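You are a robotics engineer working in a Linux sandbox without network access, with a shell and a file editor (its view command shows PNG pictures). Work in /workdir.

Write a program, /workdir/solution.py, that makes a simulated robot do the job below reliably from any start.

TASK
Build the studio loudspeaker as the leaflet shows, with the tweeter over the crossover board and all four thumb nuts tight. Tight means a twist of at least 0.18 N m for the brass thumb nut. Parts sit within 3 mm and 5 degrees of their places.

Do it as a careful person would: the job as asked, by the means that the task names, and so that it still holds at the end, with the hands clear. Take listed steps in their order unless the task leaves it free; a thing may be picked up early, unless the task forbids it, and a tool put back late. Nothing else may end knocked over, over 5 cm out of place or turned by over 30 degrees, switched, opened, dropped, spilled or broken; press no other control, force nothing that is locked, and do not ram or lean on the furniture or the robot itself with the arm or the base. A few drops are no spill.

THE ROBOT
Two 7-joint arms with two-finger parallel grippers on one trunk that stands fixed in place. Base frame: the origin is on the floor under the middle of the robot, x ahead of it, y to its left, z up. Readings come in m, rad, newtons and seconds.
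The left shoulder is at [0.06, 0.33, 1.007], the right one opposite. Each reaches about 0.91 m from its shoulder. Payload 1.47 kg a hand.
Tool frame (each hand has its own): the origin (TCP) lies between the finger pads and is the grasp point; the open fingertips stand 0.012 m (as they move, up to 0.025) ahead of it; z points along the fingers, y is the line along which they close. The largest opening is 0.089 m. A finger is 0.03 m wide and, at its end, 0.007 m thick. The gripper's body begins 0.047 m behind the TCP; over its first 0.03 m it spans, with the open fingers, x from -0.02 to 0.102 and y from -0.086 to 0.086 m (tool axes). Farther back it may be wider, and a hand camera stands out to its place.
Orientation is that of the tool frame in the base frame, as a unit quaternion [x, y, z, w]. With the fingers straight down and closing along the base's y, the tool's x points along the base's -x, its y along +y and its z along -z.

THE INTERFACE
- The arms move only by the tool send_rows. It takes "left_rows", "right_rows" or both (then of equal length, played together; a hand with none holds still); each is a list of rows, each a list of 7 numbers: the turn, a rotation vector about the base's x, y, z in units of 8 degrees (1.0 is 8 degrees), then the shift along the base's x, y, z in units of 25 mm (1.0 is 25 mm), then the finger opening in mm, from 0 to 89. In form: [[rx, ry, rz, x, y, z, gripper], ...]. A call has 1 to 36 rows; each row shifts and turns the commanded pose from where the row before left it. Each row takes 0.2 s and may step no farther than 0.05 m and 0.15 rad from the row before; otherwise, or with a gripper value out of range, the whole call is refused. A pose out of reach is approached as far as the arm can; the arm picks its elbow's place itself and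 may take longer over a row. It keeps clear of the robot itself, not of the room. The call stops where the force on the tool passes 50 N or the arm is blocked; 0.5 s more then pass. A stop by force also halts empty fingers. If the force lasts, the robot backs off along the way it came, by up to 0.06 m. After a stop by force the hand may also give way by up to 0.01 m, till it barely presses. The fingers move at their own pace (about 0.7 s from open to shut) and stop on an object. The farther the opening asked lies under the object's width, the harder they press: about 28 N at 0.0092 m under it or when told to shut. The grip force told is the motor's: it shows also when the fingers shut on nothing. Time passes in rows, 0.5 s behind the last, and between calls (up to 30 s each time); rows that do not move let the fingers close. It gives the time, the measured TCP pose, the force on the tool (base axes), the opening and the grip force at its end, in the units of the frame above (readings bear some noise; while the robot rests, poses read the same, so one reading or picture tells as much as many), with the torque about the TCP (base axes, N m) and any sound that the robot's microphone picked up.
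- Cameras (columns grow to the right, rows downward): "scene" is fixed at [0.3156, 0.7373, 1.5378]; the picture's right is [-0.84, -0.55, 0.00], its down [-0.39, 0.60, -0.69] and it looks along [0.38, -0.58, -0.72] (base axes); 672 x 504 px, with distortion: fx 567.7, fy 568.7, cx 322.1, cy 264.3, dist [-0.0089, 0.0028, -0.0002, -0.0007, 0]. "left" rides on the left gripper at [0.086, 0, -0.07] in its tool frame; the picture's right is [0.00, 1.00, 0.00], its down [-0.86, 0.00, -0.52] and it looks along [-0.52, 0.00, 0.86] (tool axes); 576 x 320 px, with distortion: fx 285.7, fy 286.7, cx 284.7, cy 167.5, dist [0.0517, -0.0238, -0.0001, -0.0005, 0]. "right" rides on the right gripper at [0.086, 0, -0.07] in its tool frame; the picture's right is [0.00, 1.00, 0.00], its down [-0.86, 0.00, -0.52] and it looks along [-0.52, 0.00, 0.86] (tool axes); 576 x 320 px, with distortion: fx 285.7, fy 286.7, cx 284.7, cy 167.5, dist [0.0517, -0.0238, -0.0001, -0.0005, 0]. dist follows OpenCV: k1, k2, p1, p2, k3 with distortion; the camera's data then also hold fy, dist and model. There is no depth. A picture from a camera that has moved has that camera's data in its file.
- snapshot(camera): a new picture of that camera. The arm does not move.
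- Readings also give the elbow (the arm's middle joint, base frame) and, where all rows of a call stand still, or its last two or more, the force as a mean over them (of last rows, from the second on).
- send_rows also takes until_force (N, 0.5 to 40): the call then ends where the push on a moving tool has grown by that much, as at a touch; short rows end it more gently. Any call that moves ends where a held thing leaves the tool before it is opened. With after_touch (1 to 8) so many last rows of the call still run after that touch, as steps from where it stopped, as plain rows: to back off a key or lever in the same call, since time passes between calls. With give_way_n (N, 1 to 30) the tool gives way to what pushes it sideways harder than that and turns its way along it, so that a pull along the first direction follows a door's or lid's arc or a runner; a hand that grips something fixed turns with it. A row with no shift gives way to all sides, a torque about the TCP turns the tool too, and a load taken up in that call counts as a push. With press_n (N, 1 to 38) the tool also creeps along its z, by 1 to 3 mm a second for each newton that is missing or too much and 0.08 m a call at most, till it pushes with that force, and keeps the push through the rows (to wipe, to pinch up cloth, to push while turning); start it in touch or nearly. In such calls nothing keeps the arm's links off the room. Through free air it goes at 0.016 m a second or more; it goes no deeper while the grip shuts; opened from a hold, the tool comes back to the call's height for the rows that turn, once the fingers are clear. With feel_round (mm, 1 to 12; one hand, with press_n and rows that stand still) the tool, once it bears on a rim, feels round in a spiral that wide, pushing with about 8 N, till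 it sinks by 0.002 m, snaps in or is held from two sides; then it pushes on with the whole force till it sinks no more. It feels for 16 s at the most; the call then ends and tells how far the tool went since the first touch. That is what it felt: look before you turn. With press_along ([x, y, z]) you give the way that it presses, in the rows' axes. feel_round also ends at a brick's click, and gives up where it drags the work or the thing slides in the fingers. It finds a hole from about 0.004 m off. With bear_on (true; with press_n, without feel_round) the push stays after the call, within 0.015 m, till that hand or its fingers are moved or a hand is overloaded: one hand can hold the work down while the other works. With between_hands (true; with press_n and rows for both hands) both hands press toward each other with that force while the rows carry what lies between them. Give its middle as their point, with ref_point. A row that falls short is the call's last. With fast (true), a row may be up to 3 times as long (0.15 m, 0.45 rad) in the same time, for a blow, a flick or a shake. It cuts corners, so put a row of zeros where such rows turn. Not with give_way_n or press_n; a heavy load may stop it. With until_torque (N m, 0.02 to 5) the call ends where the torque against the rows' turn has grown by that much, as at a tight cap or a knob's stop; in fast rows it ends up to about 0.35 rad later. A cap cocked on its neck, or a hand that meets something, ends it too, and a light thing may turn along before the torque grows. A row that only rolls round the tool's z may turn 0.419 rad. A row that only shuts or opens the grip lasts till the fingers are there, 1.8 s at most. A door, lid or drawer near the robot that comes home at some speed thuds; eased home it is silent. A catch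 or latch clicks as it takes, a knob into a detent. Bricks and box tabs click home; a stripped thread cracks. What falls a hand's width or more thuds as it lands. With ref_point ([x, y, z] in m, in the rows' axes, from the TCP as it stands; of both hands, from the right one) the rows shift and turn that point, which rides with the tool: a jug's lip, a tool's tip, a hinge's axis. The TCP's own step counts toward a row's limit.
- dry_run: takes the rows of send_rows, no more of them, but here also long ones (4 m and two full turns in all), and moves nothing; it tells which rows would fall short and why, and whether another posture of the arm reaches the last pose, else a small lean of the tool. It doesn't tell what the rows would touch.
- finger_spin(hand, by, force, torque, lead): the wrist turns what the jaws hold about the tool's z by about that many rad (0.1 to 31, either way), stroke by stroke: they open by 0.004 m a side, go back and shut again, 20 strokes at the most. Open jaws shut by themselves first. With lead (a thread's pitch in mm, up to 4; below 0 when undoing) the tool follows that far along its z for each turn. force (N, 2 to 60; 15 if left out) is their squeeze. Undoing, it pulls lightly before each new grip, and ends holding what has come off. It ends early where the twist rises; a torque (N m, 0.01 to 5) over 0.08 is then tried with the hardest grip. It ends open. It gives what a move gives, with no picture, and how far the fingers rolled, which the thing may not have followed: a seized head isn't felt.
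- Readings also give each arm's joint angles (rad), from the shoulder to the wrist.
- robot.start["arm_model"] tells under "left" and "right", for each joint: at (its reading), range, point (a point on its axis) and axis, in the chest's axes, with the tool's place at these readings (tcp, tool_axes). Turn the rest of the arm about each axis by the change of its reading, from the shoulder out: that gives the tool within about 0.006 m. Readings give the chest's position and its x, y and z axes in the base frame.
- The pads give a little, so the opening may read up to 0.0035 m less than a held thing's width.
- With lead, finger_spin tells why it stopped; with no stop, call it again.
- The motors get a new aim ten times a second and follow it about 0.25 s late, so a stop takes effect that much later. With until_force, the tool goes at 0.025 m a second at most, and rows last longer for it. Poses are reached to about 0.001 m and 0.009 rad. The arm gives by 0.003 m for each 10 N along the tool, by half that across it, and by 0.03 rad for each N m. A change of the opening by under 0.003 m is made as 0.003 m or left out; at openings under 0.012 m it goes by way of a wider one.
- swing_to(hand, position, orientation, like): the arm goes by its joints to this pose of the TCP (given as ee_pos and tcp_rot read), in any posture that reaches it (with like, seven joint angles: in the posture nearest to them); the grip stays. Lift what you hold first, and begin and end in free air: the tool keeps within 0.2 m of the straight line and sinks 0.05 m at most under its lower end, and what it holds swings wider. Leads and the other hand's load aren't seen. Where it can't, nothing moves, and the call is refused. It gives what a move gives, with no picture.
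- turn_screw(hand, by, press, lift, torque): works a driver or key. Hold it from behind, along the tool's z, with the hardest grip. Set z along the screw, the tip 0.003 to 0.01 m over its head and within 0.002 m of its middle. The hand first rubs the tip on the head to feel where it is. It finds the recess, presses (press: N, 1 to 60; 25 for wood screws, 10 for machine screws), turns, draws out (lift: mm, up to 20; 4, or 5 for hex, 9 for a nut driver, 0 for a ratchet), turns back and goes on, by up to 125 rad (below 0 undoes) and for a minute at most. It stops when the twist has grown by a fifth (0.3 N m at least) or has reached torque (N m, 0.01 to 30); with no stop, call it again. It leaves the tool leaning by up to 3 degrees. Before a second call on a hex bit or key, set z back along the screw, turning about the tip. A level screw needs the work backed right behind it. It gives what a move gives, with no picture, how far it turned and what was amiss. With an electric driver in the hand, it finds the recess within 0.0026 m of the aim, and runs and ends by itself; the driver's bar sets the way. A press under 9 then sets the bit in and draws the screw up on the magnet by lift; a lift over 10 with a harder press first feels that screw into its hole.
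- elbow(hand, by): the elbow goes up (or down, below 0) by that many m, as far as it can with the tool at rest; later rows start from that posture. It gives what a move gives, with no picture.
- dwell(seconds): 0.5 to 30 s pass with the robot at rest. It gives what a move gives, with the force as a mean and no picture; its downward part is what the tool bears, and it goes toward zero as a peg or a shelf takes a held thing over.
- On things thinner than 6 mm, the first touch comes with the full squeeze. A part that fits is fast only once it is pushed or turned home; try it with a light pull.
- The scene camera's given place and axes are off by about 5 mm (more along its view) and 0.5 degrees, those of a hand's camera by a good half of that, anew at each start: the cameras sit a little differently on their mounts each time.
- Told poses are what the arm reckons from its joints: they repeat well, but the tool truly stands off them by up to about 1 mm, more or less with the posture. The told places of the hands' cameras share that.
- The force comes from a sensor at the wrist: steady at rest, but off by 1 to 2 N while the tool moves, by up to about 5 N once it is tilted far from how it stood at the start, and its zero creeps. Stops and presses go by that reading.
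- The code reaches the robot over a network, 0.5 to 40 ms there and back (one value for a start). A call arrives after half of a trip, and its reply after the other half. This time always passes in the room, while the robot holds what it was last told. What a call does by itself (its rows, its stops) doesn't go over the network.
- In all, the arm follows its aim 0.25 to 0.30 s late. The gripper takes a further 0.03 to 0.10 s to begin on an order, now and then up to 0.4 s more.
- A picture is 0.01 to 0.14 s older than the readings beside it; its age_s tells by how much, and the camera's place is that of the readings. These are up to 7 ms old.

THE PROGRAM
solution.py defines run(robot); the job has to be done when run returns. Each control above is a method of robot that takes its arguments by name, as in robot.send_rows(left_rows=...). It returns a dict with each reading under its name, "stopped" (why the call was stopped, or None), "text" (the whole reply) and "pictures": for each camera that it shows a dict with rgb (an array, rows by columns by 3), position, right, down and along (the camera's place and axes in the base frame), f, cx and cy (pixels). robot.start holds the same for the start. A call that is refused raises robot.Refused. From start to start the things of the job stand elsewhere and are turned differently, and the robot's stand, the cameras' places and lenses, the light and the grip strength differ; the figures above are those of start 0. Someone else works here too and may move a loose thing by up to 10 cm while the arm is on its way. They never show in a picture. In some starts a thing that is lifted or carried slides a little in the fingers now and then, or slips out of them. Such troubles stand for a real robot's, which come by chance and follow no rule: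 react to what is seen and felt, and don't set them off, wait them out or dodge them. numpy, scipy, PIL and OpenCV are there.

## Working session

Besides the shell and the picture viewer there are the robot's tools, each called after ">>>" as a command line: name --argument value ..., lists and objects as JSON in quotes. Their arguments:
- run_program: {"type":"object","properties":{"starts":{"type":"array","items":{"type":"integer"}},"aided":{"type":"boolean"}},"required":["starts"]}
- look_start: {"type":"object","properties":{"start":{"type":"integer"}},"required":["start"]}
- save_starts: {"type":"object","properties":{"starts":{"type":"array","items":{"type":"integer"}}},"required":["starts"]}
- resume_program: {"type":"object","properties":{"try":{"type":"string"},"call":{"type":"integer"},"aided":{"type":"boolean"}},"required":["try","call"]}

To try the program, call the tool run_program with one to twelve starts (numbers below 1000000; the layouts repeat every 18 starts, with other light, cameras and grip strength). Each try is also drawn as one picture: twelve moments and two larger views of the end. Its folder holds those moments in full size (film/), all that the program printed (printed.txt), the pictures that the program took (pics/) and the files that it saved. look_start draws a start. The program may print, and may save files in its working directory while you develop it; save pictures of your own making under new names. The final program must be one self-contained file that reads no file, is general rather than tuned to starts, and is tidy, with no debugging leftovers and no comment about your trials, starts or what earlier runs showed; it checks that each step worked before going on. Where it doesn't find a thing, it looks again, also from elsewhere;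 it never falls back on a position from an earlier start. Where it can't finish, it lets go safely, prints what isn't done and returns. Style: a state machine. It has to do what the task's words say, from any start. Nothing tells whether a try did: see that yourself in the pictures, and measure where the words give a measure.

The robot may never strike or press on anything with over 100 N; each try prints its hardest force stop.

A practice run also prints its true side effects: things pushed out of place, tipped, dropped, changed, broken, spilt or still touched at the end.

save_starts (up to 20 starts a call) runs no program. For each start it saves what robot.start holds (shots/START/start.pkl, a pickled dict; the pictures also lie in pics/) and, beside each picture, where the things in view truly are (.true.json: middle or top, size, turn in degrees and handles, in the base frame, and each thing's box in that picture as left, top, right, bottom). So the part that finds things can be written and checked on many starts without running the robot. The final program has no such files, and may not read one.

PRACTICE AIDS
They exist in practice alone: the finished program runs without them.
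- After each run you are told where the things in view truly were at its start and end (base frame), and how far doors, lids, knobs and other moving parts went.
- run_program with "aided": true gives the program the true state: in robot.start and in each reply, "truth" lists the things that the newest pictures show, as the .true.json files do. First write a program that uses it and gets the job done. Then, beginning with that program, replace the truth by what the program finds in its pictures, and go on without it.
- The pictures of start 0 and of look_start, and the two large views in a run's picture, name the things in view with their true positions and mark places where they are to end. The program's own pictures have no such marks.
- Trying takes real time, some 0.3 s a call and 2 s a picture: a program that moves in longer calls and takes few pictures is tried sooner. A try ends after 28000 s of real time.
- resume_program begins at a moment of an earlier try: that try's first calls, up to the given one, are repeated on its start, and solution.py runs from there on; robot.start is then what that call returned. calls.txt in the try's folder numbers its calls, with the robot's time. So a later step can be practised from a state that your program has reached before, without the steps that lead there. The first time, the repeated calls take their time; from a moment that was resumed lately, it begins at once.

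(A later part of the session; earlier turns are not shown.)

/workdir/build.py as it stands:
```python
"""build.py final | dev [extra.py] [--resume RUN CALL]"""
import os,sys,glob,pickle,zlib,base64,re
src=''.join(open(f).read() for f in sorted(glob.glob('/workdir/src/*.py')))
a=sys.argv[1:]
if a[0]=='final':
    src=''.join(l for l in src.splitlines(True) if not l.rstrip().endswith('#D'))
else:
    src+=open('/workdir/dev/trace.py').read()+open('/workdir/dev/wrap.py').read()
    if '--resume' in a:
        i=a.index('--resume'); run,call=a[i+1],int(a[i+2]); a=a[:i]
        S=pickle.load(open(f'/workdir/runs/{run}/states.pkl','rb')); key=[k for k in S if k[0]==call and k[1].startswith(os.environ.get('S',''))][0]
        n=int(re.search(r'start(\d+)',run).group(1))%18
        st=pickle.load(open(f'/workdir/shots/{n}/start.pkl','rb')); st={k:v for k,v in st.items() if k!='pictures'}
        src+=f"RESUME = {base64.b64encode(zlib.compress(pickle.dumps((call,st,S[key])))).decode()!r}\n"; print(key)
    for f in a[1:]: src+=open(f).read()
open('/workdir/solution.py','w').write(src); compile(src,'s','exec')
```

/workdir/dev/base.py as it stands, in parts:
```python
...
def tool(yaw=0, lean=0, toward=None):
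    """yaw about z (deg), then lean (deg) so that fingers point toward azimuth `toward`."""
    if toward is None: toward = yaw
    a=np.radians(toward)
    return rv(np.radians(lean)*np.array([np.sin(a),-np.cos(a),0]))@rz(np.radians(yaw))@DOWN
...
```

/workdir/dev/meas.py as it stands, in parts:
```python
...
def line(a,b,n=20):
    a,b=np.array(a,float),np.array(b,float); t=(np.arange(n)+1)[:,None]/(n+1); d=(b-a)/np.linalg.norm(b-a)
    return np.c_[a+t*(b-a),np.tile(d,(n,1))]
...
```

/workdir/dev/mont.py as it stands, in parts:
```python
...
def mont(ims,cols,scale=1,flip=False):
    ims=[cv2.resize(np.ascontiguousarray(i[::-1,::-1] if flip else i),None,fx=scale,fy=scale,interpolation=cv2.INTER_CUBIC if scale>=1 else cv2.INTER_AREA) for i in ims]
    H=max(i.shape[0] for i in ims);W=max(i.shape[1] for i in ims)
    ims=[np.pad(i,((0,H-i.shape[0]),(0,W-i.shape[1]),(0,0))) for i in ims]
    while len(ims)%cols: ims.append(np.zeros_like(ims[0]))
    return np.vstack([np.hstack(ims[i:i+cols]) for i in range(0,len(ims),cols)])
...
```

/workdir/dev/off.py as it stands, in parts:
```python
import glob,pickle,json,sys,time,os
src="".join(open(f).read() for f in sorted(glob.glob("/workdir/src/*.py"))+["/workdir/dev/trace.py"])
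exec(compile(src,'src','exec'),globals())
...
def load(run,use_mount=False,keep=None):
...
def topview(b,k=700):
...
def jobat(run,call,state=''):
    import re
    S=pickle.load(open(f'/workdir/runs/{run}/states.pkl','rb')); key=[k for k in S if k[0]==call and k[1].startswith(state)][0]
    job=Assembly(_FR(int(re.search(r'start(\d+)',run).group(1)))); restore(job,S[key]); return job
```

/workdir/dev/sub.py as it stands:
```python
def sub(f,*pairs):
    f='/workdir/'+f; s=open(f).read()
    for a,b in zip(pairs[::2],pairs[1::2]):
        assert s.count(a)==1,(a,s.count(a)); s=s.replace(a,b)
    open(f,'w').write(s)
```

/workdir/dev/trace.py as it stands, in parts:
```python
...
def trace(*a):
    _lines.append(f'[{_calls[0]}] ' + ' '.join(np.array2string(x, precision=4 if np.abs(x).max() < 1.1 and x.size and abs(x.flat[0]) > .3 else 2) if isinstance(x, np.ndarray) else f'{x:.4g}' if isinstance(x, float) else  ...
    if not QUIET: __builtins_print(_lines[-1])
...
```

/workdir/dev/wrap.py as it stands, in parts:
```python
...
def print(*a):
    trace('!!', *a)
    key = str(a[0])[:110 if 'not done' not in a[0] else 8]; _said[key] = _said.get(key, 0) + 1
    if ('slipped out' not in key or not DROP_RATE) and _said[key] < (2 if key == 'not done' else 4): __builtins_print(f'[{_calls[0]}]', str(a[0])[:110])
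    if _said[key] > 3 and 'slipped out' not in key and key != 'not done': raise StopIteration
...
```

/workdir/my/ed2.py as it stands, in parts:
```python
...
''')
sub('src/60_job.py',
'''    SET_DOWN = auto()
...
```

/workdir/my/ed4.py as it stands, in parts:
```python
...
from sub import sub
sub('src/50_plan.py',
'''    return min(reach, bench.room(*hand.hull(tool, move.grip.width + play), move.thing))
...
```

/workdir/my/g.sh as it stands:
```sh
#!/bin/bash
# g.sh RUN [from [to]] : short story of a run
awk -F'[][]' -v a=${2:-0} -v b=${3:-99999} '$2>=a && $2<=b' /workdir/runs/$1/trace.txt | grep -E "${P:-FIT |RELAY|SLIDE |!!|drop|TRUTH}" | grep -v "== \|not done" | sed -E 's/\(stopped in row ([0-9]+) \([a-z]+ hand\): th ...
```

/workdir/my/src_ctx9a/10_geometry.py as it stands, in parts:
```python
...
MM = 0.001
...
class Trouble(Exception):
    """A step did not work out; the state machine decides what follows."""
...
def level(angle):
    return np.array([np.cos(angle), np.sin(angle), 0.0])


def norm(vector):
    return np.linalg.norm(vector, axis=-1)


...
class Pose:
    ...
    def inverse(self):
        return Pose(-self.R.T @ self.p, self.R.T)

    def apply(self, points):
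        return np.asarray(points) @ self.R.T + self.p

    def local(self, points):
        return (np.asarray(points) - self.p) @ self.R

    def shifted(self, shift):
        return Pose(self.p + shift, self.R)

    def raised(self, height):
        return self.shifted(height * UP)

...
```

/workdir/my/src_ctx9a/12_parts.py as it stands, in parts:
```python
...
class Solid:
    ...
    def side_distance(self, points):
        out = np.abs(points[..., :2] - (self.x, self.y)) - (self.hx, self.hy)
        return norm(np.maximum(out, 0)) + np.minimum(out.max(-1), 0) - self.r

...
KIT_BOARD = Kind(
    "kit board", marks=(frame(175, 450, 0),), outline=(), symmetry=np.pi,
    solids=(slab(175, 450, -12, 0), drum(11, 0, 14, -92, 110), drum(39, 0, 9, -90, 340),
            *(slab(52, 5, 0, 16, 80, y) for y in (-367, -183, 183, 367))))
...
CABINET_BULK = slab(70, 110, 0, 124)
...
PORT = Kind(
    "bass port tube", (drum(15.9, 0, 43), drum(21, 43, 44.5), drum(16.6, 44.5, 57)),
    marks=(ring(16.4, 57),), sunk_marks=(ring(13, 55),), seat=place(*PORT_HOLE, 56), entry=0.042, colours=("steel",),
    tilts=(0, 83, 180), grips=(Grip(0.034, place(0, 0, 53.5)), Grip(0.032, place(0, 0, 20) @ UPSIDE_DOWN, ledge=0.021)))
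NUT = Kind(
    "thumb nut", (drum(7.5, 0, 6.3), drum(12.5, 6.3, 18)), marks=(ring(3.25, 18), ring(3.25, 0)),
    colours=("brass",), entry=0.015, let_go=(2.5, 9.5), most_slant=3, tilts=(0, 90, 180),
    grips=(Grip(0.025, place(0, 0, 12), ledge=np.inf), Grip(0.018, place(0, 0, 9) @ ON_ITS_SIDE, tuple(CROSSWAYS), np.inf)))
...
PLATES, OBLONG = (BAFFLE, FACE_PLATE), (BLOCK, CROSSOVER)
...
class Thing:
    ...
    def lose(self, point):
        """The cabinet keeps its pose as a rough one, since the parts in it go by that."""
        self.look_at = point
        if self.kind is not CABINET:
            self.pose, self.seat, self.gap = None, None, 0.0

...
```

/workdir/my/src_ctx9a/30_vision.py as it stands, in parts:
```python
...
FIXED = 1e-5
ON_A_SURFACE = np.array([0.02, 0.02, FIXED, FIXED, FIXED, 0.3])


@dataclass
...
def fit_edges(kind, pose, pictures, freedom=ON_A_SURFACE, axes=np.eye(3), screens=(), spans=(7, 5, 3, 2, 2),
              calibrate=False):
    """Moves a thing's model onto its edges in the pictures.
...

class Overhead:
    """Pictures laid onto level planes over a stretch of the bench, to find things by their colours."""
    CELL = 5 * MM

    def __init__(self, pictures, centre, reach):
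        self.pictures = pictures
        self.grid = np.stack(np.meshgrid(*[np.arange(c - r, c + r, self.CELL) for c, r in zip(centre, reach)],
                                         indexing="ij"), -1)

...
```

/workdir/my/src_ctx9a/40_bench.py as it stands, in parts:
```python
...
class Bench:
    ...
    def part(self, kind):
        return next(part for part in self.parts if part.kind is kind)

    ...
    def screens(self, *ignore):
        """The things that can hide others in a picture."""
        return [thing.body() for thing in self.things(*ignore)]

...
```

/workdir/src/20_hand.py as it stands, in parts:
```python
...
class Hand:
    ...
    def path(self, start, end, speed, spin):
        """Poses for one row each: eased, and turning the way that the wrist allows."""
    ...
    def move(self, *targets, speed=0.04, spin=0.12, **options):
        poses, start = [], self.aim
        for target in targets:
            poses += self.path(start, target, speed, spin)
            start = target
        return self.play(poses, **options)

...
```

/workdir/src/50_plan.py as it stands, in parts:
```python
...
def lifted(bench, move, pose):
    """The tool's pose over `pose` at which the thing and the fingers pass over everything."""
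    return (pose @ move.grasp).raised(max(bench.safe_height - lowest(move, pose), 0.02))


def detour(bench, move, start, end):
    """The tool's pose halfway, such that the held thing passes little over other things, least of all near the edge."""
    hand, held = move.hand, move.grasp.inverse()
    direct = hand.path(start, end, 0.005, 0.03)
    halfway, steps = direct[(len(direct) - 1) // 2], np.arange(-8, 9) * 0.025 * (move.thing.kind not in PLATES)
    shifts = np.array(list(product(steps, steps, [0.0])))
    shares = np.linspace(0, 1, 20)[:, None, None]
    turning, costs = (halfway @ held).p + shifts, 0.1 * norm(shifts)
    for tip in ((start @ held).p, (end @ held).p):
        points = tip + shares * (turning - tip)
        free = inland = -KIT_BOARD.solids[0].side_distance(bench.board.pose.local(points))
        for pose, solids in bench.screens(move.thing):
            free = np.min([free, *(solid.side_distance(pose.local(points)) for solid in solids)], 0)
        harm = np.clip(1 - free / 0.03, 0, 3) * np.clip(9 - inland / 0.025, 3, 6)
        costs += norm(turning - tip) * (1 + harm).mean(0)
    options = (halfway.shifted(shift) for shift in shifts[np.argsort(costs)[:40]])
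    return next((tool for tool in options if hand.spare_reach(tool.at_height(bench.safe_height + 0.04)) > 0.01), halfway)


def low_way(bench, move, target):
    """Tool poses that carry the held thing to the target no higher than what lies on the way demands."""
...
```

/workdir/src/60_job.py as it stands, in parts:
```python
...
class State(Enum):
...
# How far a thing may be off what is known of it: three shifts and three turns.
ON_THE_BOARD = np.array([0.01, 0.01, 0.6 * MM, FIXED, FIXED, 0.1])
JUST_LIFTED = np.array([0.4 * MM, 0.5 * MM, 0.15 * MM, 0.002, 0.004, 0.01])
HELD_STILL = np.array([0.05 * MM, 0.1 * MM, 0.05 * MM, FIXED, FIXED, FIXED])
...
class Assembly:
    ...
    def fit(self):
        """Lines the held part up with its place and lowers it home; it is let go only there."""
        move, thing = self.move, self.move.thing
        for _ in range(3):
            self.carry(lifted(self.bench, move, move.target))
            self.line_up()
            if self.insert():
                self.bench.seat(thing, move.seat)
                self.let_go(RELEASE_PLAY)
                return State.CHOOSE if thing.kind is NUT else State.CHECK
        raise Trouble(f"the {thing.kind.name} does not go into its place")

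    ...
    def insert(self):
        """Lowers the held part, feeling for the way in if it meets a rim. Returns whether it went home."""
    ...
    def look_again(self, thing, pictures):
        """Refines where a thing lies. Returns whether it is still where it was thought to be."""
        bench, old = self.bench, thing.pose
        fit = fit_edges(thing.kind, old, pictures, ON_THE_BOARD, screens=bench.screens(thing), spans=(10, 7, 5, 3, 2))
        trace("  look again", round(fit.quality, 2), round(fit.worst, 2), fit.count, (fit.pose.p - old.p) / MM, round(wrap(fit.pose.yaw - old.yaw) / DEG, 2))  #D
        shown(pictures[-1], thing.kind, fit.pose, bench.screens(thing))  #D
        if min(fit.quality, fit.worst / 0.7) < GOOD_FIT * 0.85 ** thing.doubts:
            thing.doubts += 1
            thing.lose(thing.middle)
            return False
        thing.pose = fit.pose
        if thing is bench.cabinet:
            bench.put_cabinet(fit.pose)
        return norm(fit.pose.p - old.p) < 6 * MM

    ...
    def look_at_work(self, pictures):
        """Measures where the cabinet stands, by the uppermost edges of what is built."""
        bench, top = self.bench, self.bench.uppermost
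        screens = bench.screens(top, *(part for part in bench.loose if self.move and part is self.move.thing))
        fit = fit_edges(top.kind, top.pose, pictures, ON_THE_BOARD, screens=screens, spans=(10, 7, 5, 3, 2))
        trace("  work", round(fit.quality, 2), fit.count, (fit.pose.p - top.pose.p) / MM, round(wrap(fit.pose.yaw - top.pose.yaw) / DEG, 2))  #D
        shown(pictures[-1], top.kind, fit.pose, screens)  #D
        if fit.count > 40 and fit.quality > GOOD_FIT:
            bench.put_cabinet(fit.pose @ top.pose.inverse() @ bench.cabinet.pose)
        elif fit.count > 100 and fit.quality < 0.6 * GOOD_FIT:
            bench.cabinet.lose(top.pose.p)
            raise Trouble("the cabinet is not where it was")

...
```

```bash
cd /workdir; cat > my/t45.py <<'E'
"""draw carry routes of recorded runs with the present detour"""
exec(open('/workdir/dev/off.py').read())
ims=[]; tot=0; totlen=0
for run in sys.argv[1:]:
    S=pickle.load(open(f'/workdir/runs/{run}/states.pkl','rb')); keys=[k for k in S if k[1] in('FIT','SET_DOWN')]
    panels={}
    for k in keys:
        job=jobat(run,k[0],k[1]); b=job.bench; m=job.move
        if m.thing.kind in PLATES: continue
        target=lifted(b,m,m.target) if m.seat else (m.target@m.grasp).raised(.015)
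        way=low_way(b,m,target); P=[t@m.grasp.inverse() for t in way]
        c=np.array([p.apply(m.thing.kind.centre) for p in P]); h=np.array([p.apply(m.thing.kind.rims)[:,2].min()-.752 for p in P])
        side=CABINET_BULK.side_distance(b.cabinet.pose.local(c)); step=np.r_[0,norm(np.diff(c,axis=0))]
        rel=b.cabinet.pose.local(c); bad=(side<.7*m.thing.kind.radius+.005)&(h>.05)&(rel[:,0]<-.062)
        tot+=step[bad].sum(); totlen+=step.sum()
        ph=0 if not m.seat else 1 if m.thing.kind is not NUT else 2
        kk=600; y0=b.board.pose.p[1]; uv=lambda p:np.stack([(y0+.6-p[...,1])*kk,(1.0-p[...,0])*kk],-1).astype(np.int32)
        if ph not in panels: panels[ph]=topview(b,kk)
        for a,e,bd,hh in zip(uv(c),uv(c[1:]),bad[1:],h[1:]): cv2.line(panels[ph],tuple(a),tuple(e),(0,0,255) if bd else (0,160,255) if hh>.05 else (255,0,0),2)
    ims+=[panels.get(i,panels[2]*0+255)[80:340,70:650] for i in range(3)]
cv2.imwrite('/workdir/my/a.png',mont(ims,3)); say('bad length',tot,'total',totlen)
E
OMP_NUM_THREADS=1 timeout 500 python3 my/t45.py 040_start75 040_start76 040_start78 040_start80 040_start82 040_start84; cp my/a.png my/b.png
cat > my/ed5.py <<'E'
import sys; sys.path.insert(0,'/workdir/dev')
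from sub import sub
sub('src/50_plan.py',
'''        free = inland = -KIT_BOARD.solids[0].side_distance(bench.board.pose.local(points))
        for pose, solids in bench.screens(move.thing):
            free = np.min([free, *(solid.side_distance(pose.local(points)) for solid in solids)], 0)
        harm = np.clip(1 - free / 0.03, 0, 3) * np.clip(9 - inland / 0.025, 3, 6)
''','''        on_board = bench.board.pose.local(points)
        free = -KIT_BOARD.solids[0].side_distance(on_board)
        for pose, solids in bench.screens(move.thing):
            free = np.min([free, *(solid.side_distance(pose.local(points)) for solid in solids)], 0)
        near_the_edge = np.clip(1 - (on_board[..., 0] + KIT_BOARD.solids[0].hx) / 0.15, 0, 1)
        harm = np.clip(1 - (free - 0.6 * move.thing.kind.radius) / 0.02, 0, 1) * (5 + 50 * near_the_edge ** 2)
''')
E
python3 my/ed5.py; OMP_NUM_THREADS=1 timeout 500 python3 my/t45.py 040_start75 040_start76 040_start78 040_start80 040_start82 040_start84
```

```text
bad length 1.8897932828788608 total 26.559201393252682
bad length 0.5215927587543271 total 26.275706160743937
```

View /workdir/my/a.png

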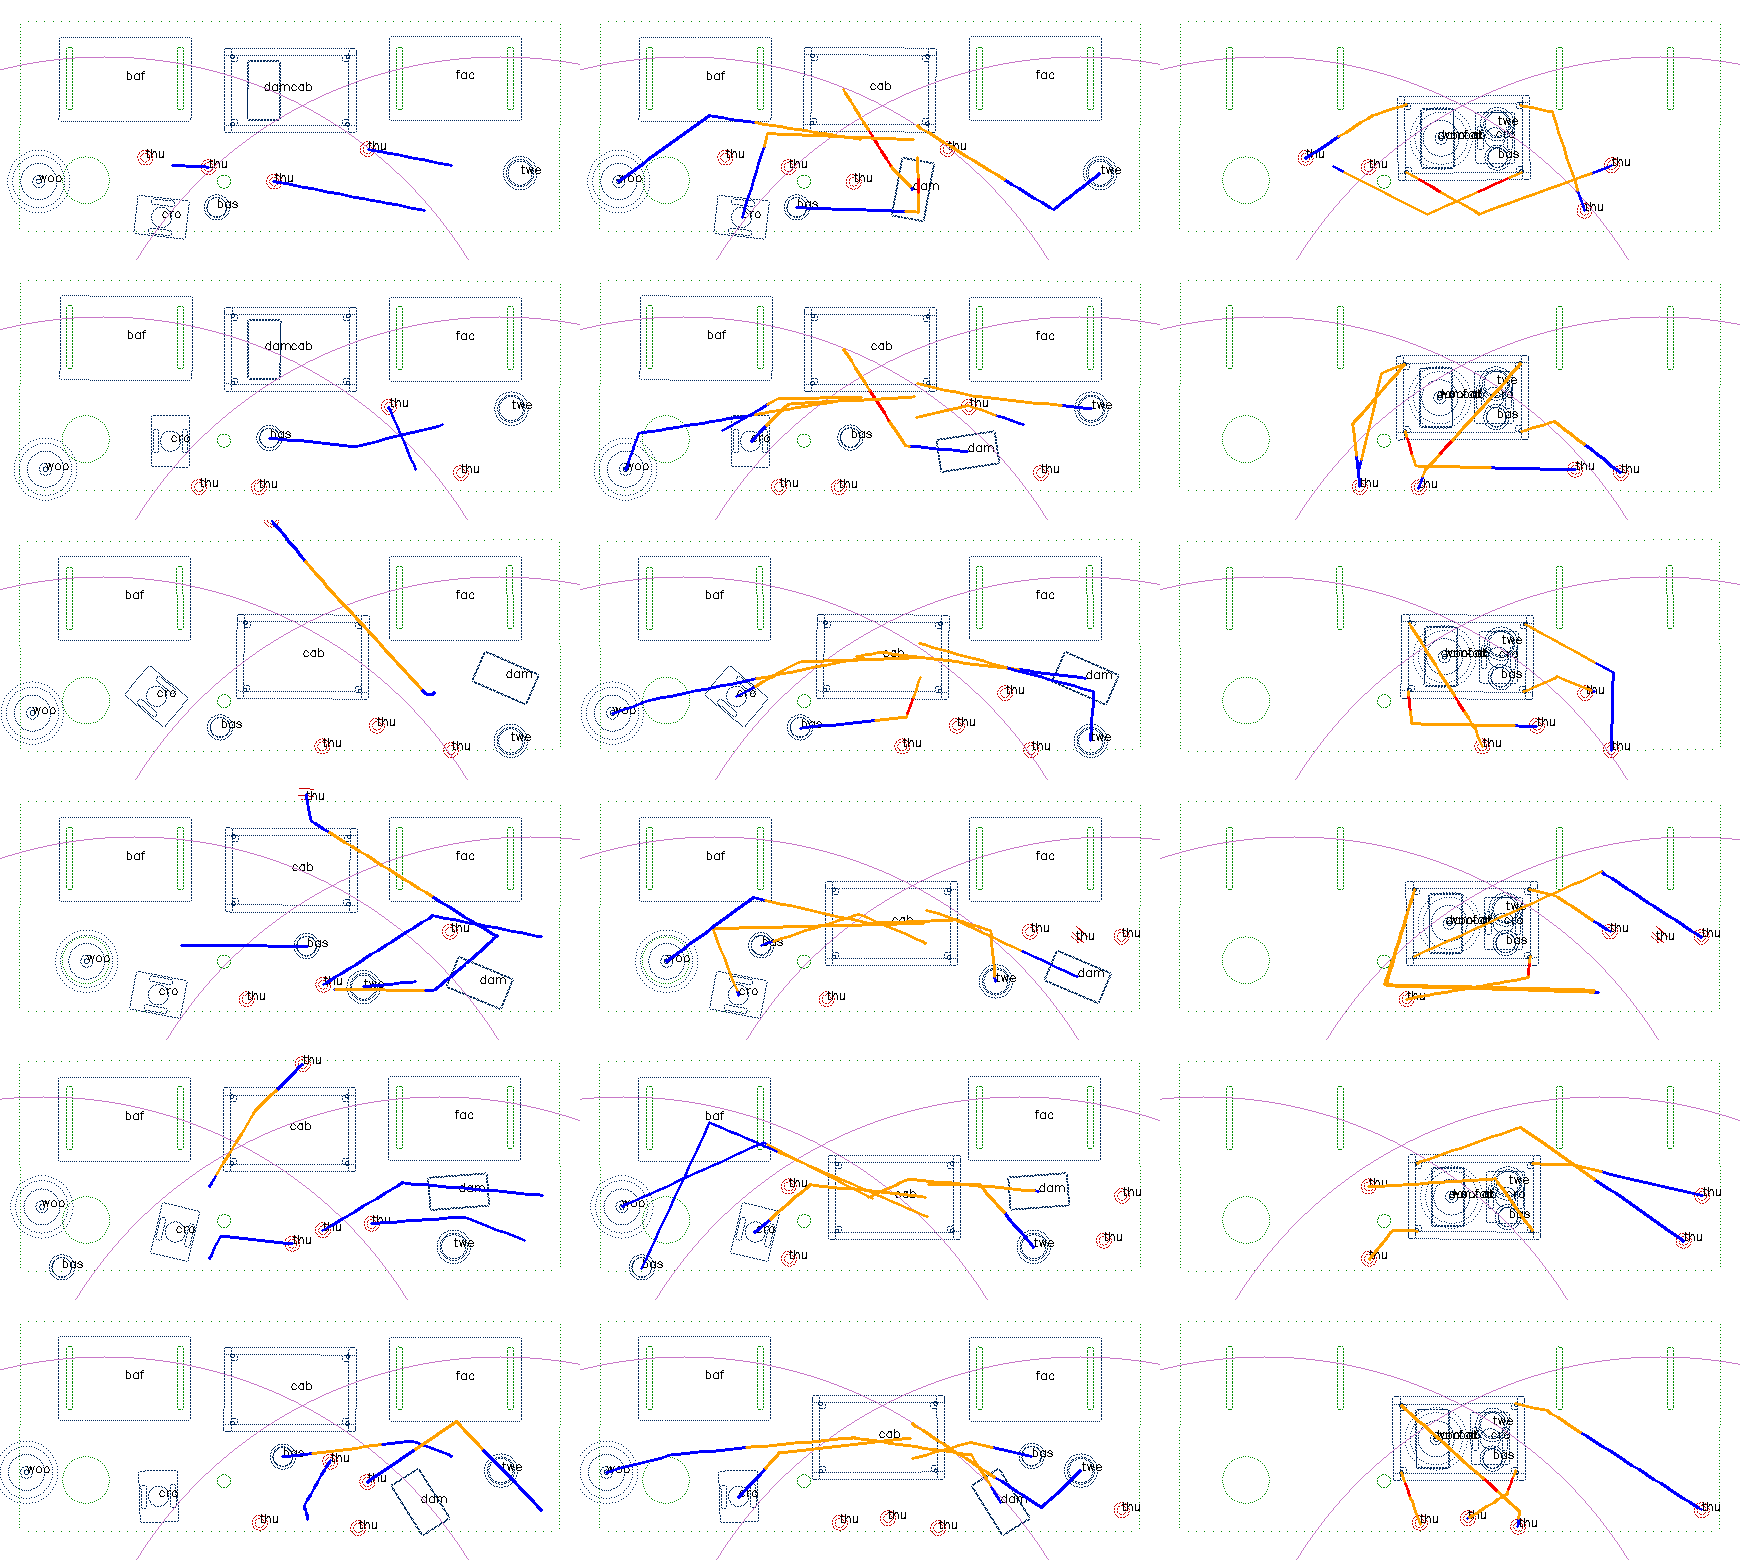

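```bash
cd /workdir; cat > my/ed5.py <<'E'
import sys; sys.path.insert(0,'/workdir/dev')
from sub import sub
sub('src/50_plan.py',
'''        harm = np.clip(1 - (free - 0.6 * move.thing.kind.radius) / 0.02, 0, 1) * (5 + 50 * near_the_edge ** 2)
''','''        harm = np.clip(1 - (free - 0.6 * move.thing.kind.radius) / 0.02, 0, 1) * (5 + 50 * near_the_edge ** 2)
        harm += 15 * (free < -0.018) * (move.thing.kind is NUT)      # it is small enough to get lost in the cabinet
''')
E
python3 my/ed5.py; OMP_NUM_THREADS=1 timeout 500 python3 my/t45.py 040_start75 040_start76 040_start78 040_start80 040_start82 040_start84
cat > my/t46.py <<'E'
"""work fits: narrow vs wide spans"""
exec(open('/workdir/dev/off.py').read())
job=jobat('040_start86',298,'FIT'); b=job.bench
H,P=load('040_start86',True,keep=lambda L:[e for e in L if e['tag'] in (301,307,313,357)])
top=b.uppermost; m=job.move
for p in P:
    p.load=[(p.tool@m.grasp.inverse(),m.thing.kind.solids)]
    for off in (0,-.005,-.012):
      for spans in ((10,7,5,3,2),(7,5,3,2),(4,3,2,2)):
        f=fit_edges(top.kind,top.pose.shifted((off,0,0)),[p],ON_THE_BOARD,screens=b.screens(top,m.thing),spans=spans)
        say(p.tag,off,spans,round(f.quality,2),f.count,(f.pose.p-top.pose.p)/MM)
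E
OMP_NUM_THREADS=1 timeout 300 python3 my/t46.py
```

```text
bad length 0.5241895254077154 total 26.838525557364477
301 0 (10, 7, 5, 3, 2) 0.81 187 [-5.2813  0.5832 -0.0602]
301 0 (7, 5, 3, 2) 0.92 196 [-0.6241  0.6246 -0.0503]
301 0 (4, 3, 2, 2) 0.92 196 [-0.5266  0.638  -0.0031]
301 -0.005 (10, 7, 5, 3, 2) 0.79 190 [-5.4911  0.5953 -0.1312]
301 -0.005 (7, 5, 3, 2) 0.79 190 [-5.4919  0.5931 -0.1378]
301 -0.005 (4, 3, 2, 2) 0.77 191 [-5.4674  0.5904 -0.1286]
301 -0.012 (10, 7, 5, 3, 2) 0.78 193 [-5.7836  0.5798 -0.2527]
301 -0.012 (7, 5, 3, 2) 0.58 240 [-10.3547   0.6072  -0.1777]
301 -0.012 (4, 3, 2, 2) 0.6 243 [-10.8113   0.5925  -0.1271]
307 0 (10, 7, 5, 3, 2) 0.93 135 [-0.1022  0.5911 -0.4854]
307 0 (7, 5, 3, 2) 0.95 135 [-0.1149  0.5864 -0.4965]
307 0 (4, 3, 2, 2) 0.94 134 [-0.0971  0.6011 -0.4625]
307 -0.005 (10, 7, 5, 3, 2) 0.94 135 [-0.1045  0.591  -0.4838]
307 -0.005 (7, 5, 3, 2) 0.95 135 [-0.1058  0.594  -0.4821]
307 -0.005 (4, 3, 2, 2) 0.56 124 [-4.5002  0.7586 -0.1916]
307 -0.012 (10, 7, 5, 3, 2) 0.6 139 [-9.5853  0.5193 -0.574 ]
307 -0.012 (7, 5, 3, 2) 0.57 151 [-10.4195   0.7381  -0.2926]
307 -0.012 (4, 3, 2, 2) 0.57 160 [-11.192    0.6345  -0.437 ]
313 0 (10, 7, 5, 3, 2) 0.97 201 [-0.0856  0.5294 -0.382 ]
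313 0 (7, 5, 3, 2) 0.97 201 [-0.0836  0.5282 -0.3806]
313 0 (4, 3, 2, 2) 0.96 200 [-0.0844  0.5262 -0.3886]
313 -0.005 (10, 7, 5, 3, 2) 0.74 210 [-7.2436  0.5231 -0.4052]
313 -0.005 (7, 5, 3, 2) 0.74 209 [-7.2368  0.514  -0.3938]
313 -0.005 (4, 3, 2, 2) 0.75 210 [-7.2248  0.5228 -0.3898]
313 -0.012 (10, 7, 5, 3, 2) 0.74 210 [-7.2449  0.524  -0.409 ]
313 -0.012 (7, 5, 3, 2) 0.68 214 [-7.6584  0.5344 -0.5711]
313 -0.012 (4, 3, 2, 2) 0.55 255 [-11.2752   0.5212  -0.4139]
357 0 (10, 7, 5, 3, 2) 0.94 199 [-0.0563  0.6959 -0.4885]
357 0 (7, 5, 3, 2) 0.94 199 [-0.0549  0.6922 -0.4937]
357 0 (4, 3, 2, 2) 0.94 199 [-0.0553  0.6914 -0.4956]
357 -0.005 (10, 7, 5, 3, 2) 0.64 195 [-6.9146  0.8368 -0.0772]
357 -0.005 (7, 5, 3, 2) 0.7 200 [-7.0696  0.8859 -0.0754]
357 -0.005 (4, 3, 2, 2) 0.7 200 [-7.1187  0.8599 -0.1284]
357 -0.012 (10, 7, 5, 3, 2) 0.62 237 [-12.3732   0.7758  -0.2222]
357 -0.012 (7, 5, 3, 2) 0.62 237 [-12.532    0.7465  -0.323 ]
357 -0.012 (4, 3, 2, 2) 0.64 234 [-12.6914   0.7148  -0.4093]
```

```bash
cd /workdir; cat > my/t47.py <<'E'
import glob,re,sys,numpy as np
for key in ('work','look again'):
    Q=[]
    for f in sorted(glob.glob(f'runs/{sys.argv[1]}*/trace.txt')):
        for l in open(f):
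            m=re.match(r'\[(\d+)\]\s+'+key+r' ([\d.]+) (?:[\d.]+ )?(\d+) \[(.*?)\] (\S+)',l)
            if m:
                d=np.array(m.group(4).split(),float); Q.append((float(m.group(2)),np.linalg.norm(d[:2])))
                if np.linalg.norm(d[:2])>2.6 and 'start86' not in f: print(f.split('/')[1],l.strip()[:110])
    Q=np.array(Q); print(key,len(Q),'quality pct',np.percentile(Q[:,0],[1,5,25,50,75]),'shift',np.percentile(Q[:,1],[50,90,99]).round(1))
E
python3 my/t47.py 040
```

```text
040_start78 [152]   work 0.71 1803 [-2.04 -4.33  1.14] -0.03
040_start82 [197]   work 0.69 1782 [ 0.42 -3.81  0.03] -0.04
040_start84 [160]   work 0.82 444 [ 1.92  1.79 -0.46] 0.32
040_start84 [342]   work 0.99 265 [ 2.95  1.17 -1.33] 0.07
040_start84 [554]   work 0.9 420 [-2.31 -1.3   1.84] -0.22
040_start84 [578]   work 0.97 347 [ 2.21  1.47 -1.59] 0.17
work 487 quality pct [0.5872 0.65   0.825  0.91   0.95  ] shift [0.4 1.8 2.7]
040_start76 [34]   look again 0.79 0.79 142 [ 0.6  -2.94 -0.01] -0.17
040_start78 [484]   look again 0.82 0.82 57 [-1.97 -2.66  0.02] 0
040_start78 [504]   look again 0.62 0.62 65 [ 1.53  3.51 -0.07] -0.17
040_start80 [130]   look again 0.59 0.59 63 [ 1.23 -3.18 -0.09] 89.51
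040_start80 [539]   look again 1 1 60 [-1.49 -4.13 -0.1 ] 0
040_start80 [542]   look again 0.84 0.84 56 [ 1.14 -2.66 -0.1 ] 0
040_start84 [331]   look again 0.86 0.86 57 [ 2.76  0.18 -0.07] 0
040_start84 [414]   look again 0.86 0.86 57 [-3.19 -1.01 -0.11] 0
look again 407 quality pct [0.4936 0.643  0.75   0.82   0.89  ] shift [0.4 1.4 3.3]
```

```bash
cd /workdir; P="." W=140 my/g.sh 040_start78 108 152 | grep -v "carry"| tail -22; echo; P="." W=140 my/g.sh 040_start82 160 197 | grep -v carry | tail -18
```

```text
[113] set down 0.0042 [-0.3 -0.1 0.5]
[118] look again 0.97 0.97 61 [ 0.16 -0.08 0.01] 0
[118] FIT damping block (0.603,-0.340,t0) right g0 h66/0>h-0/0 ease 11.4 to (0.639,0.042,t0)
[121] look again 0.85 0.85 142 [-0.22 -0.1 -0.03] 0.09
[124] look again 0.8 0.74 282 [-0.22 0.09 0.03] 0
[127] grip 0.0561 28.2 [-0.3 0.4 0.4] [-0.2 0.18 0.45] [-0.04 0.47 0.02]
[130] load 0.76 90 [ 0.02 -0.07 -0. ] [ 0. -0. -0.04]
[130] load 0.77 88 [ 1.15 -0.03 -0.03] [ 0. -0.18 -0.04]
[130] work 0.82 495 [ 0.82 -2.24 1.99] 0.07
[130] align [ 0.81 -2.22 -117.04] [-0.12 -0. 0.15]
[139] load 0.9 40 [-0. 0. 0.] [-0. -0. -0.]
[139] load 0.92 40 [-0.01 0.03 0.14] [-0. -0.39 -0.03]
[139] work 0.79 598 [-0.01 0.04 0.05] 0.02
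[139] align [0.29 0.32 0.61] [-0.12 -0. 0.17]
[140] short by 6.293 [-0.1 0.1 -0.5] [ 0.01 -0.22]
[141] ~ send_rows None | 
[141] felt; short by -0.4065 [-2.2 0.3 8.8] [-2.49 -5.22]
[144] missed None [-0.6 -3.06 -6.14] [-0.4483 0.467 -1.0313]
[152] work 0.71 1803 [-2.04 -4.33 1.14] -0.03
[152] check 0.77 412 [ 0.6405 -0.0864 0.2652] [ 0.3473 0.1445 -0.8569]
[152] FIT crossover board (0.573,0.242,t0) left g0 h-10/8>h-60/8 ease 7.6 to (0.637,-0.060,t0)
[152] twisted [ 0.55 0.56 -1.09 1.41 0.5 1.46 -0.53]

[168] grip 0.0336 28.1 [ 1.2 -0.2 1.1] [0.11 0.54 0.06] [ 0.757 0.827 -0.026]
[171] load 0.81 144 [-0.5092 -0.5927 0.0481] [ 0.03 0.05 -0.04]
[171] load 0.79 144 [ 0.3441 -0.3757 0.2088] [-0.05 -3.4 0.29]
[171] work 0.82 231 [-0.45 1.6 0.16] -0
[171] align [ 0.04 2.12 -112.03] [-0.21 -0. -0.05]
[178] load 0.85 144 [-0.05 0.01 -0.04] [ 0. -0. -0.]
[178] load 0.83 144 [ 0.7844 0.1672 -0.1348] [-0.13 -3.49 0.29]
[178] work 0.65 361 [-0.3 2.25 -0.4 ] -0.06
[178] align [-0.71 2.32 -0.57] [-0.21 -0. -0.11]
[185] load 0.85 144 [0.01 0.16 0.01] [-0. 0. 0.]
[185] load 0.87 142 [ 1.0726 0.3603 -0.0254] [-0.19 -3.62 0.29]
[185] align [-0.17 -0.25 -0.06] [-0.3011 -0.0742 -0.0165]
[186] short by 13.76 [ 0.6 -0.1 0.3] [1.0735 0.3454]
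[187] ~ send_rows stopped in row 2 (right hand): it sank and bears again, or is held from two sides; the commanded pose is now the measured 
[187] felt; short by -0.4359 [ 0.7 -0.7 -0.1] [ 0.97 -3.85]
[197] work 0.69 1782 [ 0.42 -3.81 0.03] -0.04
[197] check 0.84 511 [1.12 0.52 0.19] [-0.3169 -0.1025 -0.1418]
[197] FIT baffle board (0.734,0.195,t0) left g0 h14/16>h14/16 ease 8.3 to (0.605,-0.121,t0)
```

```bash
cd /workdir; cat > my/ed5.py <<'E'
import sys; sys.path.insert(0,'/workdir/dev')
from sub import sub
sub('src/30_vision.py',
'''class Overhead:''','''def refit(thing, pictures, screens):
    """The best of several fits round where a thing was last seen, since one alone can settle on a neighbouring edge."""
    starts = [(thing.pose, (4, 3, 2, 2)), (thing.pose, (10, 7, 5, 3, 2)),
              *((thing.pose.shifted(thing.pose.R @ level(way) * 5 * MM), (6, 4, 3, 2)) for way in np.arange(4) * np.pi / 2)]
    fits = (fit_edges(thing.kind, pose, pictures, ON_THE_BOARD, screens=screens, spans=spans) for pose, spans in starts)
    return max(fits, key=lambda fit: fit.quality - 10 * norm(fit.pose.p - thing.pose.p))


class Overhead:''',
'''ON_A_SURFACE = np.array([0.02, 0.02, FIXED, FIXED, FIXED, 0.3])
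''','''ON_A_SURFACE = np.array([0.02, 0.02, FIXED, FIXED, FIXED, 0.3])
ON_THE_BOARD = np.array([0.01, 0.01, 0.6 * MM, FIXED, FIXED, 0.1])
''')
sub('src/60_job.py',
'''ON_THE_BOARD = np.array([0.01, 0.01, 0.6 * MM, FIXED, FIXED, 0.1])
''','',
'''fit_edges(thing.kind, old, pictures, ON_THE_BOARD, screens=bench.screens(thing), spans=(10, 7, 5, 3, 2))''','''refit(thing, pictures, bench.screens(thing))''',
'''fit_edges(top.kind, top.pose, pictures, ON_THE_BOARD, screens=screens, spans=(10, 7, 5, 3, 2))''','''refit(top, pictures, screens)''')
E
python3 my/ed5.py; cat > my/t48.py <<'E'
"""work fits in FIT states: single wide fit vs refit"""
exec(open('/workdir/dev/off.py').read())
import re
for run in sys.argv[1:]:
    S=pickle.load(open(f'/workdir/runs/{run}/states.pkl','rb')); keys=sorted(S)
    L=open(f'/workdir/runs/{run}/trace.txt').read().splitlines()
    work=[int(re.match(r'\[(\d+)',l).group(1)) for l in L if '  work ' in l]
    H,P=load(run,True,keep=lambda L:[e for e in L if e['tag'] in work]); P={p.tag:p for p in P}; t=[0,0]; n=0
    for k,k2 in zip(keys,keys[1:]):
        if k[1]!='FIT': continue
        tags=[w for w in work if k[0]<w<=k2[0]][:2]
        if not tags: continue
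        job=jobat(run,*k); b=job.bench; m=job.move; top=b.uppermost; p0=top.pose; sc=b.screens(top,m.thing); pics=[]; out=[]
        a=c=p0
        for w in tags:
            p=P[w]; p.hand.mount_error=p.entry['mount']; p.load=[(p.tool@m.grasp.inverse(),m.thing.kind.solids)]; pics.append(p)
            t0=time.time(); fa=fit_edges(top.kind,a,pics,ON_THE_BOARD,screens=sc,spans=(10,7,5,3,2)); a=fa.pose; t[0]+=time.time()-t0
            t0=time.time(); fc=refit(Thing(top.kind,c),pics,sc); c=fc.pose; t[1]+=time.time()-t0; n+=1
        if norm(a.p-c.p)>.6*MM: say(run,k,m.thing.kind.name,'old',round(fa.quality,2),((a.p-p0.p)/MM).round(1),'new',round(fc.quality,2),((c.p-p0.p)/MM).round(1))
    say(run,n,np.round(np.array(t)/n,2))
E
OMP_NUM_THREADS=1 timeout 550 python3 my/t48.py 040_start{75,76,77,78,79,80,81,82,83,84,86}
```

```text
040_start75 18 [0.1  0.46]
040_start76 18 [0.09 0.44]
040_start77 18 [0.09 0.43]
040_start78 18 [0.09 0.41]
040_start79 18 [0.09 0.43]
040_start80 18 [0.09 0.42]
040_start81 18 [0.09 0.42]
040_start82 (169, 'FIT') crossover board old 0.65 [-0.8  4.  -0.2] new 0.78 [-0.8  1.4 -0.2]
040_start82 (357, 'FIT') thumb nut old 0.85 [0.2 1.2 1.1] new 0.95 [-0.3 -0.5  0.2]
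040_start82 18 [0.08 0.4 ]
040_start83 18 [0.08 0.38]
040_start84 18 [0.08 0.39]
040_start86 (298, 'FIT') bass port tube old 0.7 [-5.3  0.7 -0.2] new 0.83 [-0.1  0.7 -0.2]
040_start86 14 [0.08 0.39]
```

```bash
cd /workdir; cat src/45_finder.py | sed -n 85,134p; cat > my/ed5.py <<'E'
import sys; sys.path.insert(0,'/workdir/dev')
from sub import sub
sub('src/60_job.py',
'''        raise Trouble(f"the {thing.kind.name} does not go into its place")''','''        self.bench.cabinet.lose(move.target.p)
        raise Trouble(f"the {thing.kind.name} does not go into its place")''')
E
python3 my/ed5.py; cat > my/e.py <<'E'
def STOP(job): return job.bench.part(PORT).seat and job.state is State.CHOOSE
def EXPERIMENT(job):
    job.bench.cabinet.lose(job.bench.cabinet.pose.p); job.run()
E
S=RECOVER python3 build.py dev my/e.py --resume 040_start86 334
```

```text
        kind, windows, found = self.kind, self.windows(point), []
        pictures, windows = list(windows), list(windows.values())
        if not windows:
            return None
        ways = [(self.guesses(windows, point, kind.rests(tilt), True)[:3], LYING, 0) for tilt in kind.tilts]
        if may_lean:     # the less plain ways to lie have a small handicap
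            ways += [(self.guesses(windows, point, kind.rests(tilt), False)[:2], RAISED, 0.025) for tilt in kind.tilts]
            ways.append((self.guesses(windows, point, kind.leanings, False)[:5], LEANING, 0.065))
        seats = [self.bench.cabinet.pose @ seat for seat in self.bench.seats(kind)]
        ways.append(([seat for seat in seats if norm((seat.p - point)[:2]) < kind.radius], IN_ITS_SEAT, 0))
        for guesses, freedom, handicap in ways:
            for guess in guesses:
                fit = fit_edges(kind, guess, pictures, kind.blur * freedom, screens=self.screens, spans=(7, 7, 5, 3, 2, 2))
                alike = likeness(windows, fit.pose)
                found.append(Sighting(fit.pose, alike, alike * np.sqrt(fit.quality) - handicap))
                found[-1].how = "LRFS"[[freedom is f for f in (LYING, RAISED, LEANING, IN_ITS_SEAT)].index(True)]  #D
        self.all = found  #D
        return max(found, key=lambda sighting: sighting.confidence, default=None)

    def find(self, centre, reach, may_lean):
        """The likeliest pose of the part in a stretch of the bench."""
        best = None
        for point in self.suspects(centre, reach, (0, 0.04, 0.08) if may_lean else (0,))[:5]:
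            for _ in range(2):
                sighting = self.sighting(point, may_lean)
                if not sighting or sighting.likeness < 0.4:
                    break
                if not best or sighting.confidence > best.confidence:
                    best = sighting
                point, before = sighting.pose.apply(self.kind.centre), point
                if norm(point - before) < 0.3 * self.kind.radius:
                    break
            if best and best.confidence > SURE:
                break
        return best


def search_bench(bench, pictures):
    """Looks all over the bench for what is missing. What is not plainly there is marked for a closer look."""
    if bench.cabinet in bench.missing and not bench.find_cabinet(pictures):
        return
    for part in bench.missing:
        sighting = Finder(bench, part, pictures).find(bench.board.pose.p + (0.03, 0, 0), (0.25, 0.58), part.kind in PLATES)
        trace("  sighting", part.kind.name, sighting and (sighting.pose.p, round(sighting.pose.tilt / DEG), round(sighting.confidence, 2)))  #D
        if sighting and sighting.confidence > LIKELY and sighting.pose.tilt < 5 * DEG and not bench.cabinet.covers(sighting.pose.p):
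            part.pose = sighting.pose
        elif sighting and sighting.confidence > POSSIBLE:
            part.look_at = sighting.pose.apply(part.kind.centre)
            if part.kind is NUT:
                return       # the next nut would be found in the same place
(334, 'RECOVER')
```

>>> resume_program --try "040_start86" --call 334

```text
start 86: the program ran to its end; ended at 762 s after 53 calls; force stops 0; side effects: none; picture: runs/041_start86/film.png
truly, at the start (base frame, m): crossover board middle [0.563, 0.17, 0.769], turned -90.0 degrees; damping block middle [0.581, -0.254, 0.767], turned 58.0 degrees; baffle board middle [0.735, 0.245, 0.774], turned -90.0 degrees; woofer middle [0.565, 0.31, 0.784], turned -90.0 degrees; tweeter middle [0.6, -0.402, 0.769], turned 19.0 degrees; bass port tube middle [0.517, 0.103, 0.78], turned 93.0 degrees; loudspeaker face plate middle [0.735, -0.305, 0.772], turned -90.0 degrees; brass thumb nut middle [0.636, 0.171, 0.761], turned 87.0 degrees; brass thumb nut middle [0.515, -0.079, 0.761], turned -22.0 degrees; brass thumb nut middle [0.531, -0.139, 0.761], turned 125.0 degrees; brass thumb nut middle [0.61, 0.09, 0.761], turned 69.0 degrees; loudspeaker kit board middle [0.655, -0.03, 0.754], turned -90.0 degrees
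truly, at the end (base frame, m): crossover board middle [0.614, -0.11, 0.781], turned -90.0 degrees; baffle board middle [0.615, -0.059, 0.844], turned -90.0 degrees; woofer middle [0.615, -0.02, 0.842], turned -160.0 degrees; tweeter middle [0.638, -0.115, 0.847], turned 33.0 degrees; bass port tube middle [0.583, -0.115, 0.836], turned 46.0 degrees; loudspeaker face plate middle [0.735, -0.305, 0.772], turned -90.0 degrees; brass thumb nut middle [0.636, 0.171, 0.761], turned 87.0 degrees; brass thumb nut middle [0.501, -0.212, 0.761], turned -52.0 degrees; loudspeaker cabinet middle [0.614, -0.058, 0.814], turned -90.0 degrees; loudspeaker kit board middle [0.655, -0.03, 0.754], turned -90.0 degrees; loudspeaker leaflet middle [0.969, -0.016, 0.873], turned -85.0 degrees
calls 387 pics 13 cpu 10
```

```bash
cd /workdir; for r in runs/040_start{75,76,77,78,79,80,81,82,83,84}; do echo "== $r"; grep -E "felt|missed|flipped|NUDGE|SLID" $r/trace.txt | cut -c1-90 | tr '\n' ';' | sed 's/  */ /g' | cut -c1-600; echo; grep -E "finger_spin" $r/trace.txt | sed -E 's/.*finger_spin //; s/the twist at the wrist rose to the torque asked for/OK/; s/it turns too hard, or the strokes slip, at about/SLIP/; s/None.*/-/; s/ \|.*//; s/the commanded pose.*//' | cut -c1-40 | tr '\n' ' '; echo; done
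```

```text
== runs/040_start75
[61] SLID;[119] SLIDE cabinet (0.716,0.020,t0) left g0 h-90/0>h-90/0 ease 11.8 to (0.633,-0.004,t0);[128] == SLIDE;[146] SLID;[151] felt; short by -0.2422 [ 2.3 -2.9 5.2] [ 0.5189 -0.421 ];[154] missed None [-2.03 2.49 -5.26] [ 0.16 0.01 -0.16];[182] SLID;[188] SLID;[217] SLID;[222] SLID;[246] SLID;[252] SLID;[259] felt; short by -3.485 [-0.6 0.1 1. ] [2.38 0.68];[281] SLID;[316] SLID;[326] felt; short by 10.41 [-0.6 0.5 -0.2] [-0.3404 -0.0373];[355] SLID;[362] felt; short by 4.645 [-0.1 0.4 0.9] [-0.9258 0.5617];[397] SLID;[405] felt; short by 3.632 [-0.7 0. -1. ] [0.7628 0.4602];[443] felt; 

- - - - - - - - OK OK OK OK OK OK OK OK OK OK OK OK 
== runs/040_start76
[43] SLID;[99] SLIDE cabinet (0.718,0.018,t0) left g0 h-90/0>h-90/0 ease 11.6 to (0.634,-0.004,t0);[108] == SLIDE;[132] SLID;[147] flipped [ 0.39 0.15 0.21 2.11 2.14 -0.03 -1.05];[256] felt; short by -3.215 [1.1 1.1 5.3] [3.22 2.55];[259] missed None [-0.86 -1.36 -5.2 ] [-0.06 0.23 0.94];[409] felt; short by 5.745 [-1.1 0.6 0.4] [-1.27 -0.61];

- - - - - - - - OK OK OK OK OK OK OK OK OK OK OK OK 
== runs/040_start77
[111] SLIDE cabinet (0.716,0.020,t0) left g0 h-90/0>h-90/0 ease 11.8 to (0.632,-0.003,t0);[119] == SLIDE;[232] SLID;[288] felt; short by -1.309 [-2.5 -0.2 6.9] [1.22 0.19];[291] missed None [ 0.2 -1.55 -4. ] [-0.03 0.11 -1.09];[320] SLID;[393] SLID;[436] felt; short by 4.494 [ 0.7 -0.6 -0.8] [-0.02 -1.21];[473] SLID;

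- - - - - - - - OK SLIP 0.22 N m OK OK OK OK OK OK OK OK OK OK 
== runs/040_start78
[83] SLIDE cabinet (0.718,0.021,t0) left g0 h-90/0>h-90/0 ease 11.8 to (0.634,-0.005,t0);[93] == SLIDE;[141] felt; short by -0.4065 [-2.2 0.3 8.8] [-2.49 -5.22];[144] missed None [-0.6 -3.06 -6.14] [-0.4483 0.467 -1.0313];[285] SLID;[374] felt; short by 6.485 [1.1 0. 0.4] [-1.84 -0.46];[411] SLID;[544] felt; short by 5.521 [1. 0.6 0.6] [-1.0598 -0.0146];

- - - - - - - - OK SLIP 0.22 N m OK OK OK OK OK OK OK OK OK OK 
== runs/040_start79
[52] SLIDE cabinet (0.716,0.069,t0) left g0 h-90/0>h-90/0 ease 12.4 to (0.634,0.047,t0);[62] == SLIDE;[85] SLID;[113] SLID;[148] SLID;[182] SLID;[239] SLID;[271] SLID;[306] SLID;[309] SLID;[357] SLID;[365] felt; short by 3.754 [ 0.1 -0.6 -0.7] [-0.39 0.5552];[429] felt; short by 5.436 [ 0.4 0.1 -1. ] [-1.48 -0.47];[470] felt; short by 5.714 [-0.9 -0.2 -0.7] [-0.5688 -0.0084];

- - - - - - - - OK SLIP 0.24 N m OK OK OK OK OK OK OK OK OK OK 
== runs/040_start80
[96] SLIDE cabinet (0.716,0.069,t0) left g0 h-90/0>h-90/0 ease 12.4 to (0.625,0.031,t0);[105] == SLIDE;[184] SLID;[191] SLID;[258] SLID;[263] SLID;[316] SLID;[324] SLID;[367] SLID;[401] SLID;[418] felt; short by 5.102 [-0.1 -0.5 0.6] [-0.22 0.46];[461] felt; short by 0.9771 [ 0.3 -0.8 0.9] [1.55 2.24];[532] SLID;[623] SLID;[631] SLID;

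- - - - - - - - OK OK OK OK OK OK OK OK OK OK OK OK 
== runs/040_start81
[43] SLID;[48] SLID;[52] SLID;[83] SLIDE cabinet (0.716,-0.030,t0) right g0 h90/0>h90/0 ease 12.0 to (0.625,-0.054,t0);[91] == SLIDE;[119] SLID;[122] SLID;[216] SLID;[403] SLID;[409] SLID;[451] SLID;[455] SLID;

- - - - - - - - OK OK OK OK OK OK OK OK OK OK OK OK 
== runs/040_start82
[94] SLIDE cabinet (0.717,-0.080,t0) right g0 h90/0>h90/0 ease 12.2 to (0.602,-0.121,t0);[102] == SLIDE;[144] SLID;[187] felt; short by -0.4359 [ 0.7 -0.7 -0.1] [ 0.97 -3.85];[369] felt; short by 3.98 [-0.4 -0.5 0. ] [-0.46 -1.12];[406] SLID;[440] SLID;[443] SLID;[489] SLID;

- - - - - - - - OK SLIP 0.22 N m OK OK OK OK OK OK OK OK OK OK 
== runs/040_start83
[111] SLIDE cabinet (0.717,0.020,t0) left g0 h-90/0>h-90/0 ease 11.7 to (0.633,0.004,t0);[120] == SLIDE;[144] SLID;[238] SLID;[275] felt; short by -0.735 [-0.3 -0.4 0.9] [-0.8124 -0.0132];[311] flipped [ 0.17 0.07 0.26 2.16 -2.66 -0.05 1.52];[400] SLID;[440] felt; short by 4.864 [ 1. -0.3 0.9] [-0.7835 -0.8351];

- - - - - - - - OK SLIP 0.24 N m OK OK OK OK OK OK OK OK OK OK 
== runs/040_start84
[84] SLID;[91] SLIDE cabinet (0.717,0.020,t0) left g0 h-90/0>h-90/0 ease 11.7 to (0.633,-0.004,t0);[102] SLIDE cabinet (0.719,0.021,t0) left g0 h-90/0>h-90/0 ease 11.7 to (0.633,0.004,t0);[111] == SLIDE;[130] SLID;[177] flipped [ 0.38 0.14 0.21 2.11 2.18 -0.03 -1.1 ];[223] SLID;[429] felt; short by 5.656 [ 0. -0.3 0.6] [-0.9535 -1.0603];

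- - - - - - - - OK OK OK OK OK OK OK OK OK OK OK OK 
```

```bash
cd /workdir; python3 build.py dev; cat > my/sum.sh <<'E'
#!/bin/bash
# sum.sh PREFIX : near misses of a batch
for r in /workdir/runs/$1_*; do echo "== $(basename $r) $(grep -c felt $r/trace.txt) felt; $(grep -E 'flipped|NUDGE|!!' $r/trace.txt | grep -v '== ' | cut -c1-${W:-45} | sed 's/  */ /g' | tr '\n' ';')"; grep -E "finger_spin" $r/trace.txt | sed -E 's/.*finger_spin //; s/the twist at the wrist rose to the torque asked for/OK/; s/it turns too hard, or the strokes slip, at about/SLIP/; s/None.*/-/; s/ \|.*//; s/the commanded pose.*//' | cut -c1-40 | tr '\n' ' '; echo; done
E
chmod +x my/sum.sh
```

```text
(no output)
```

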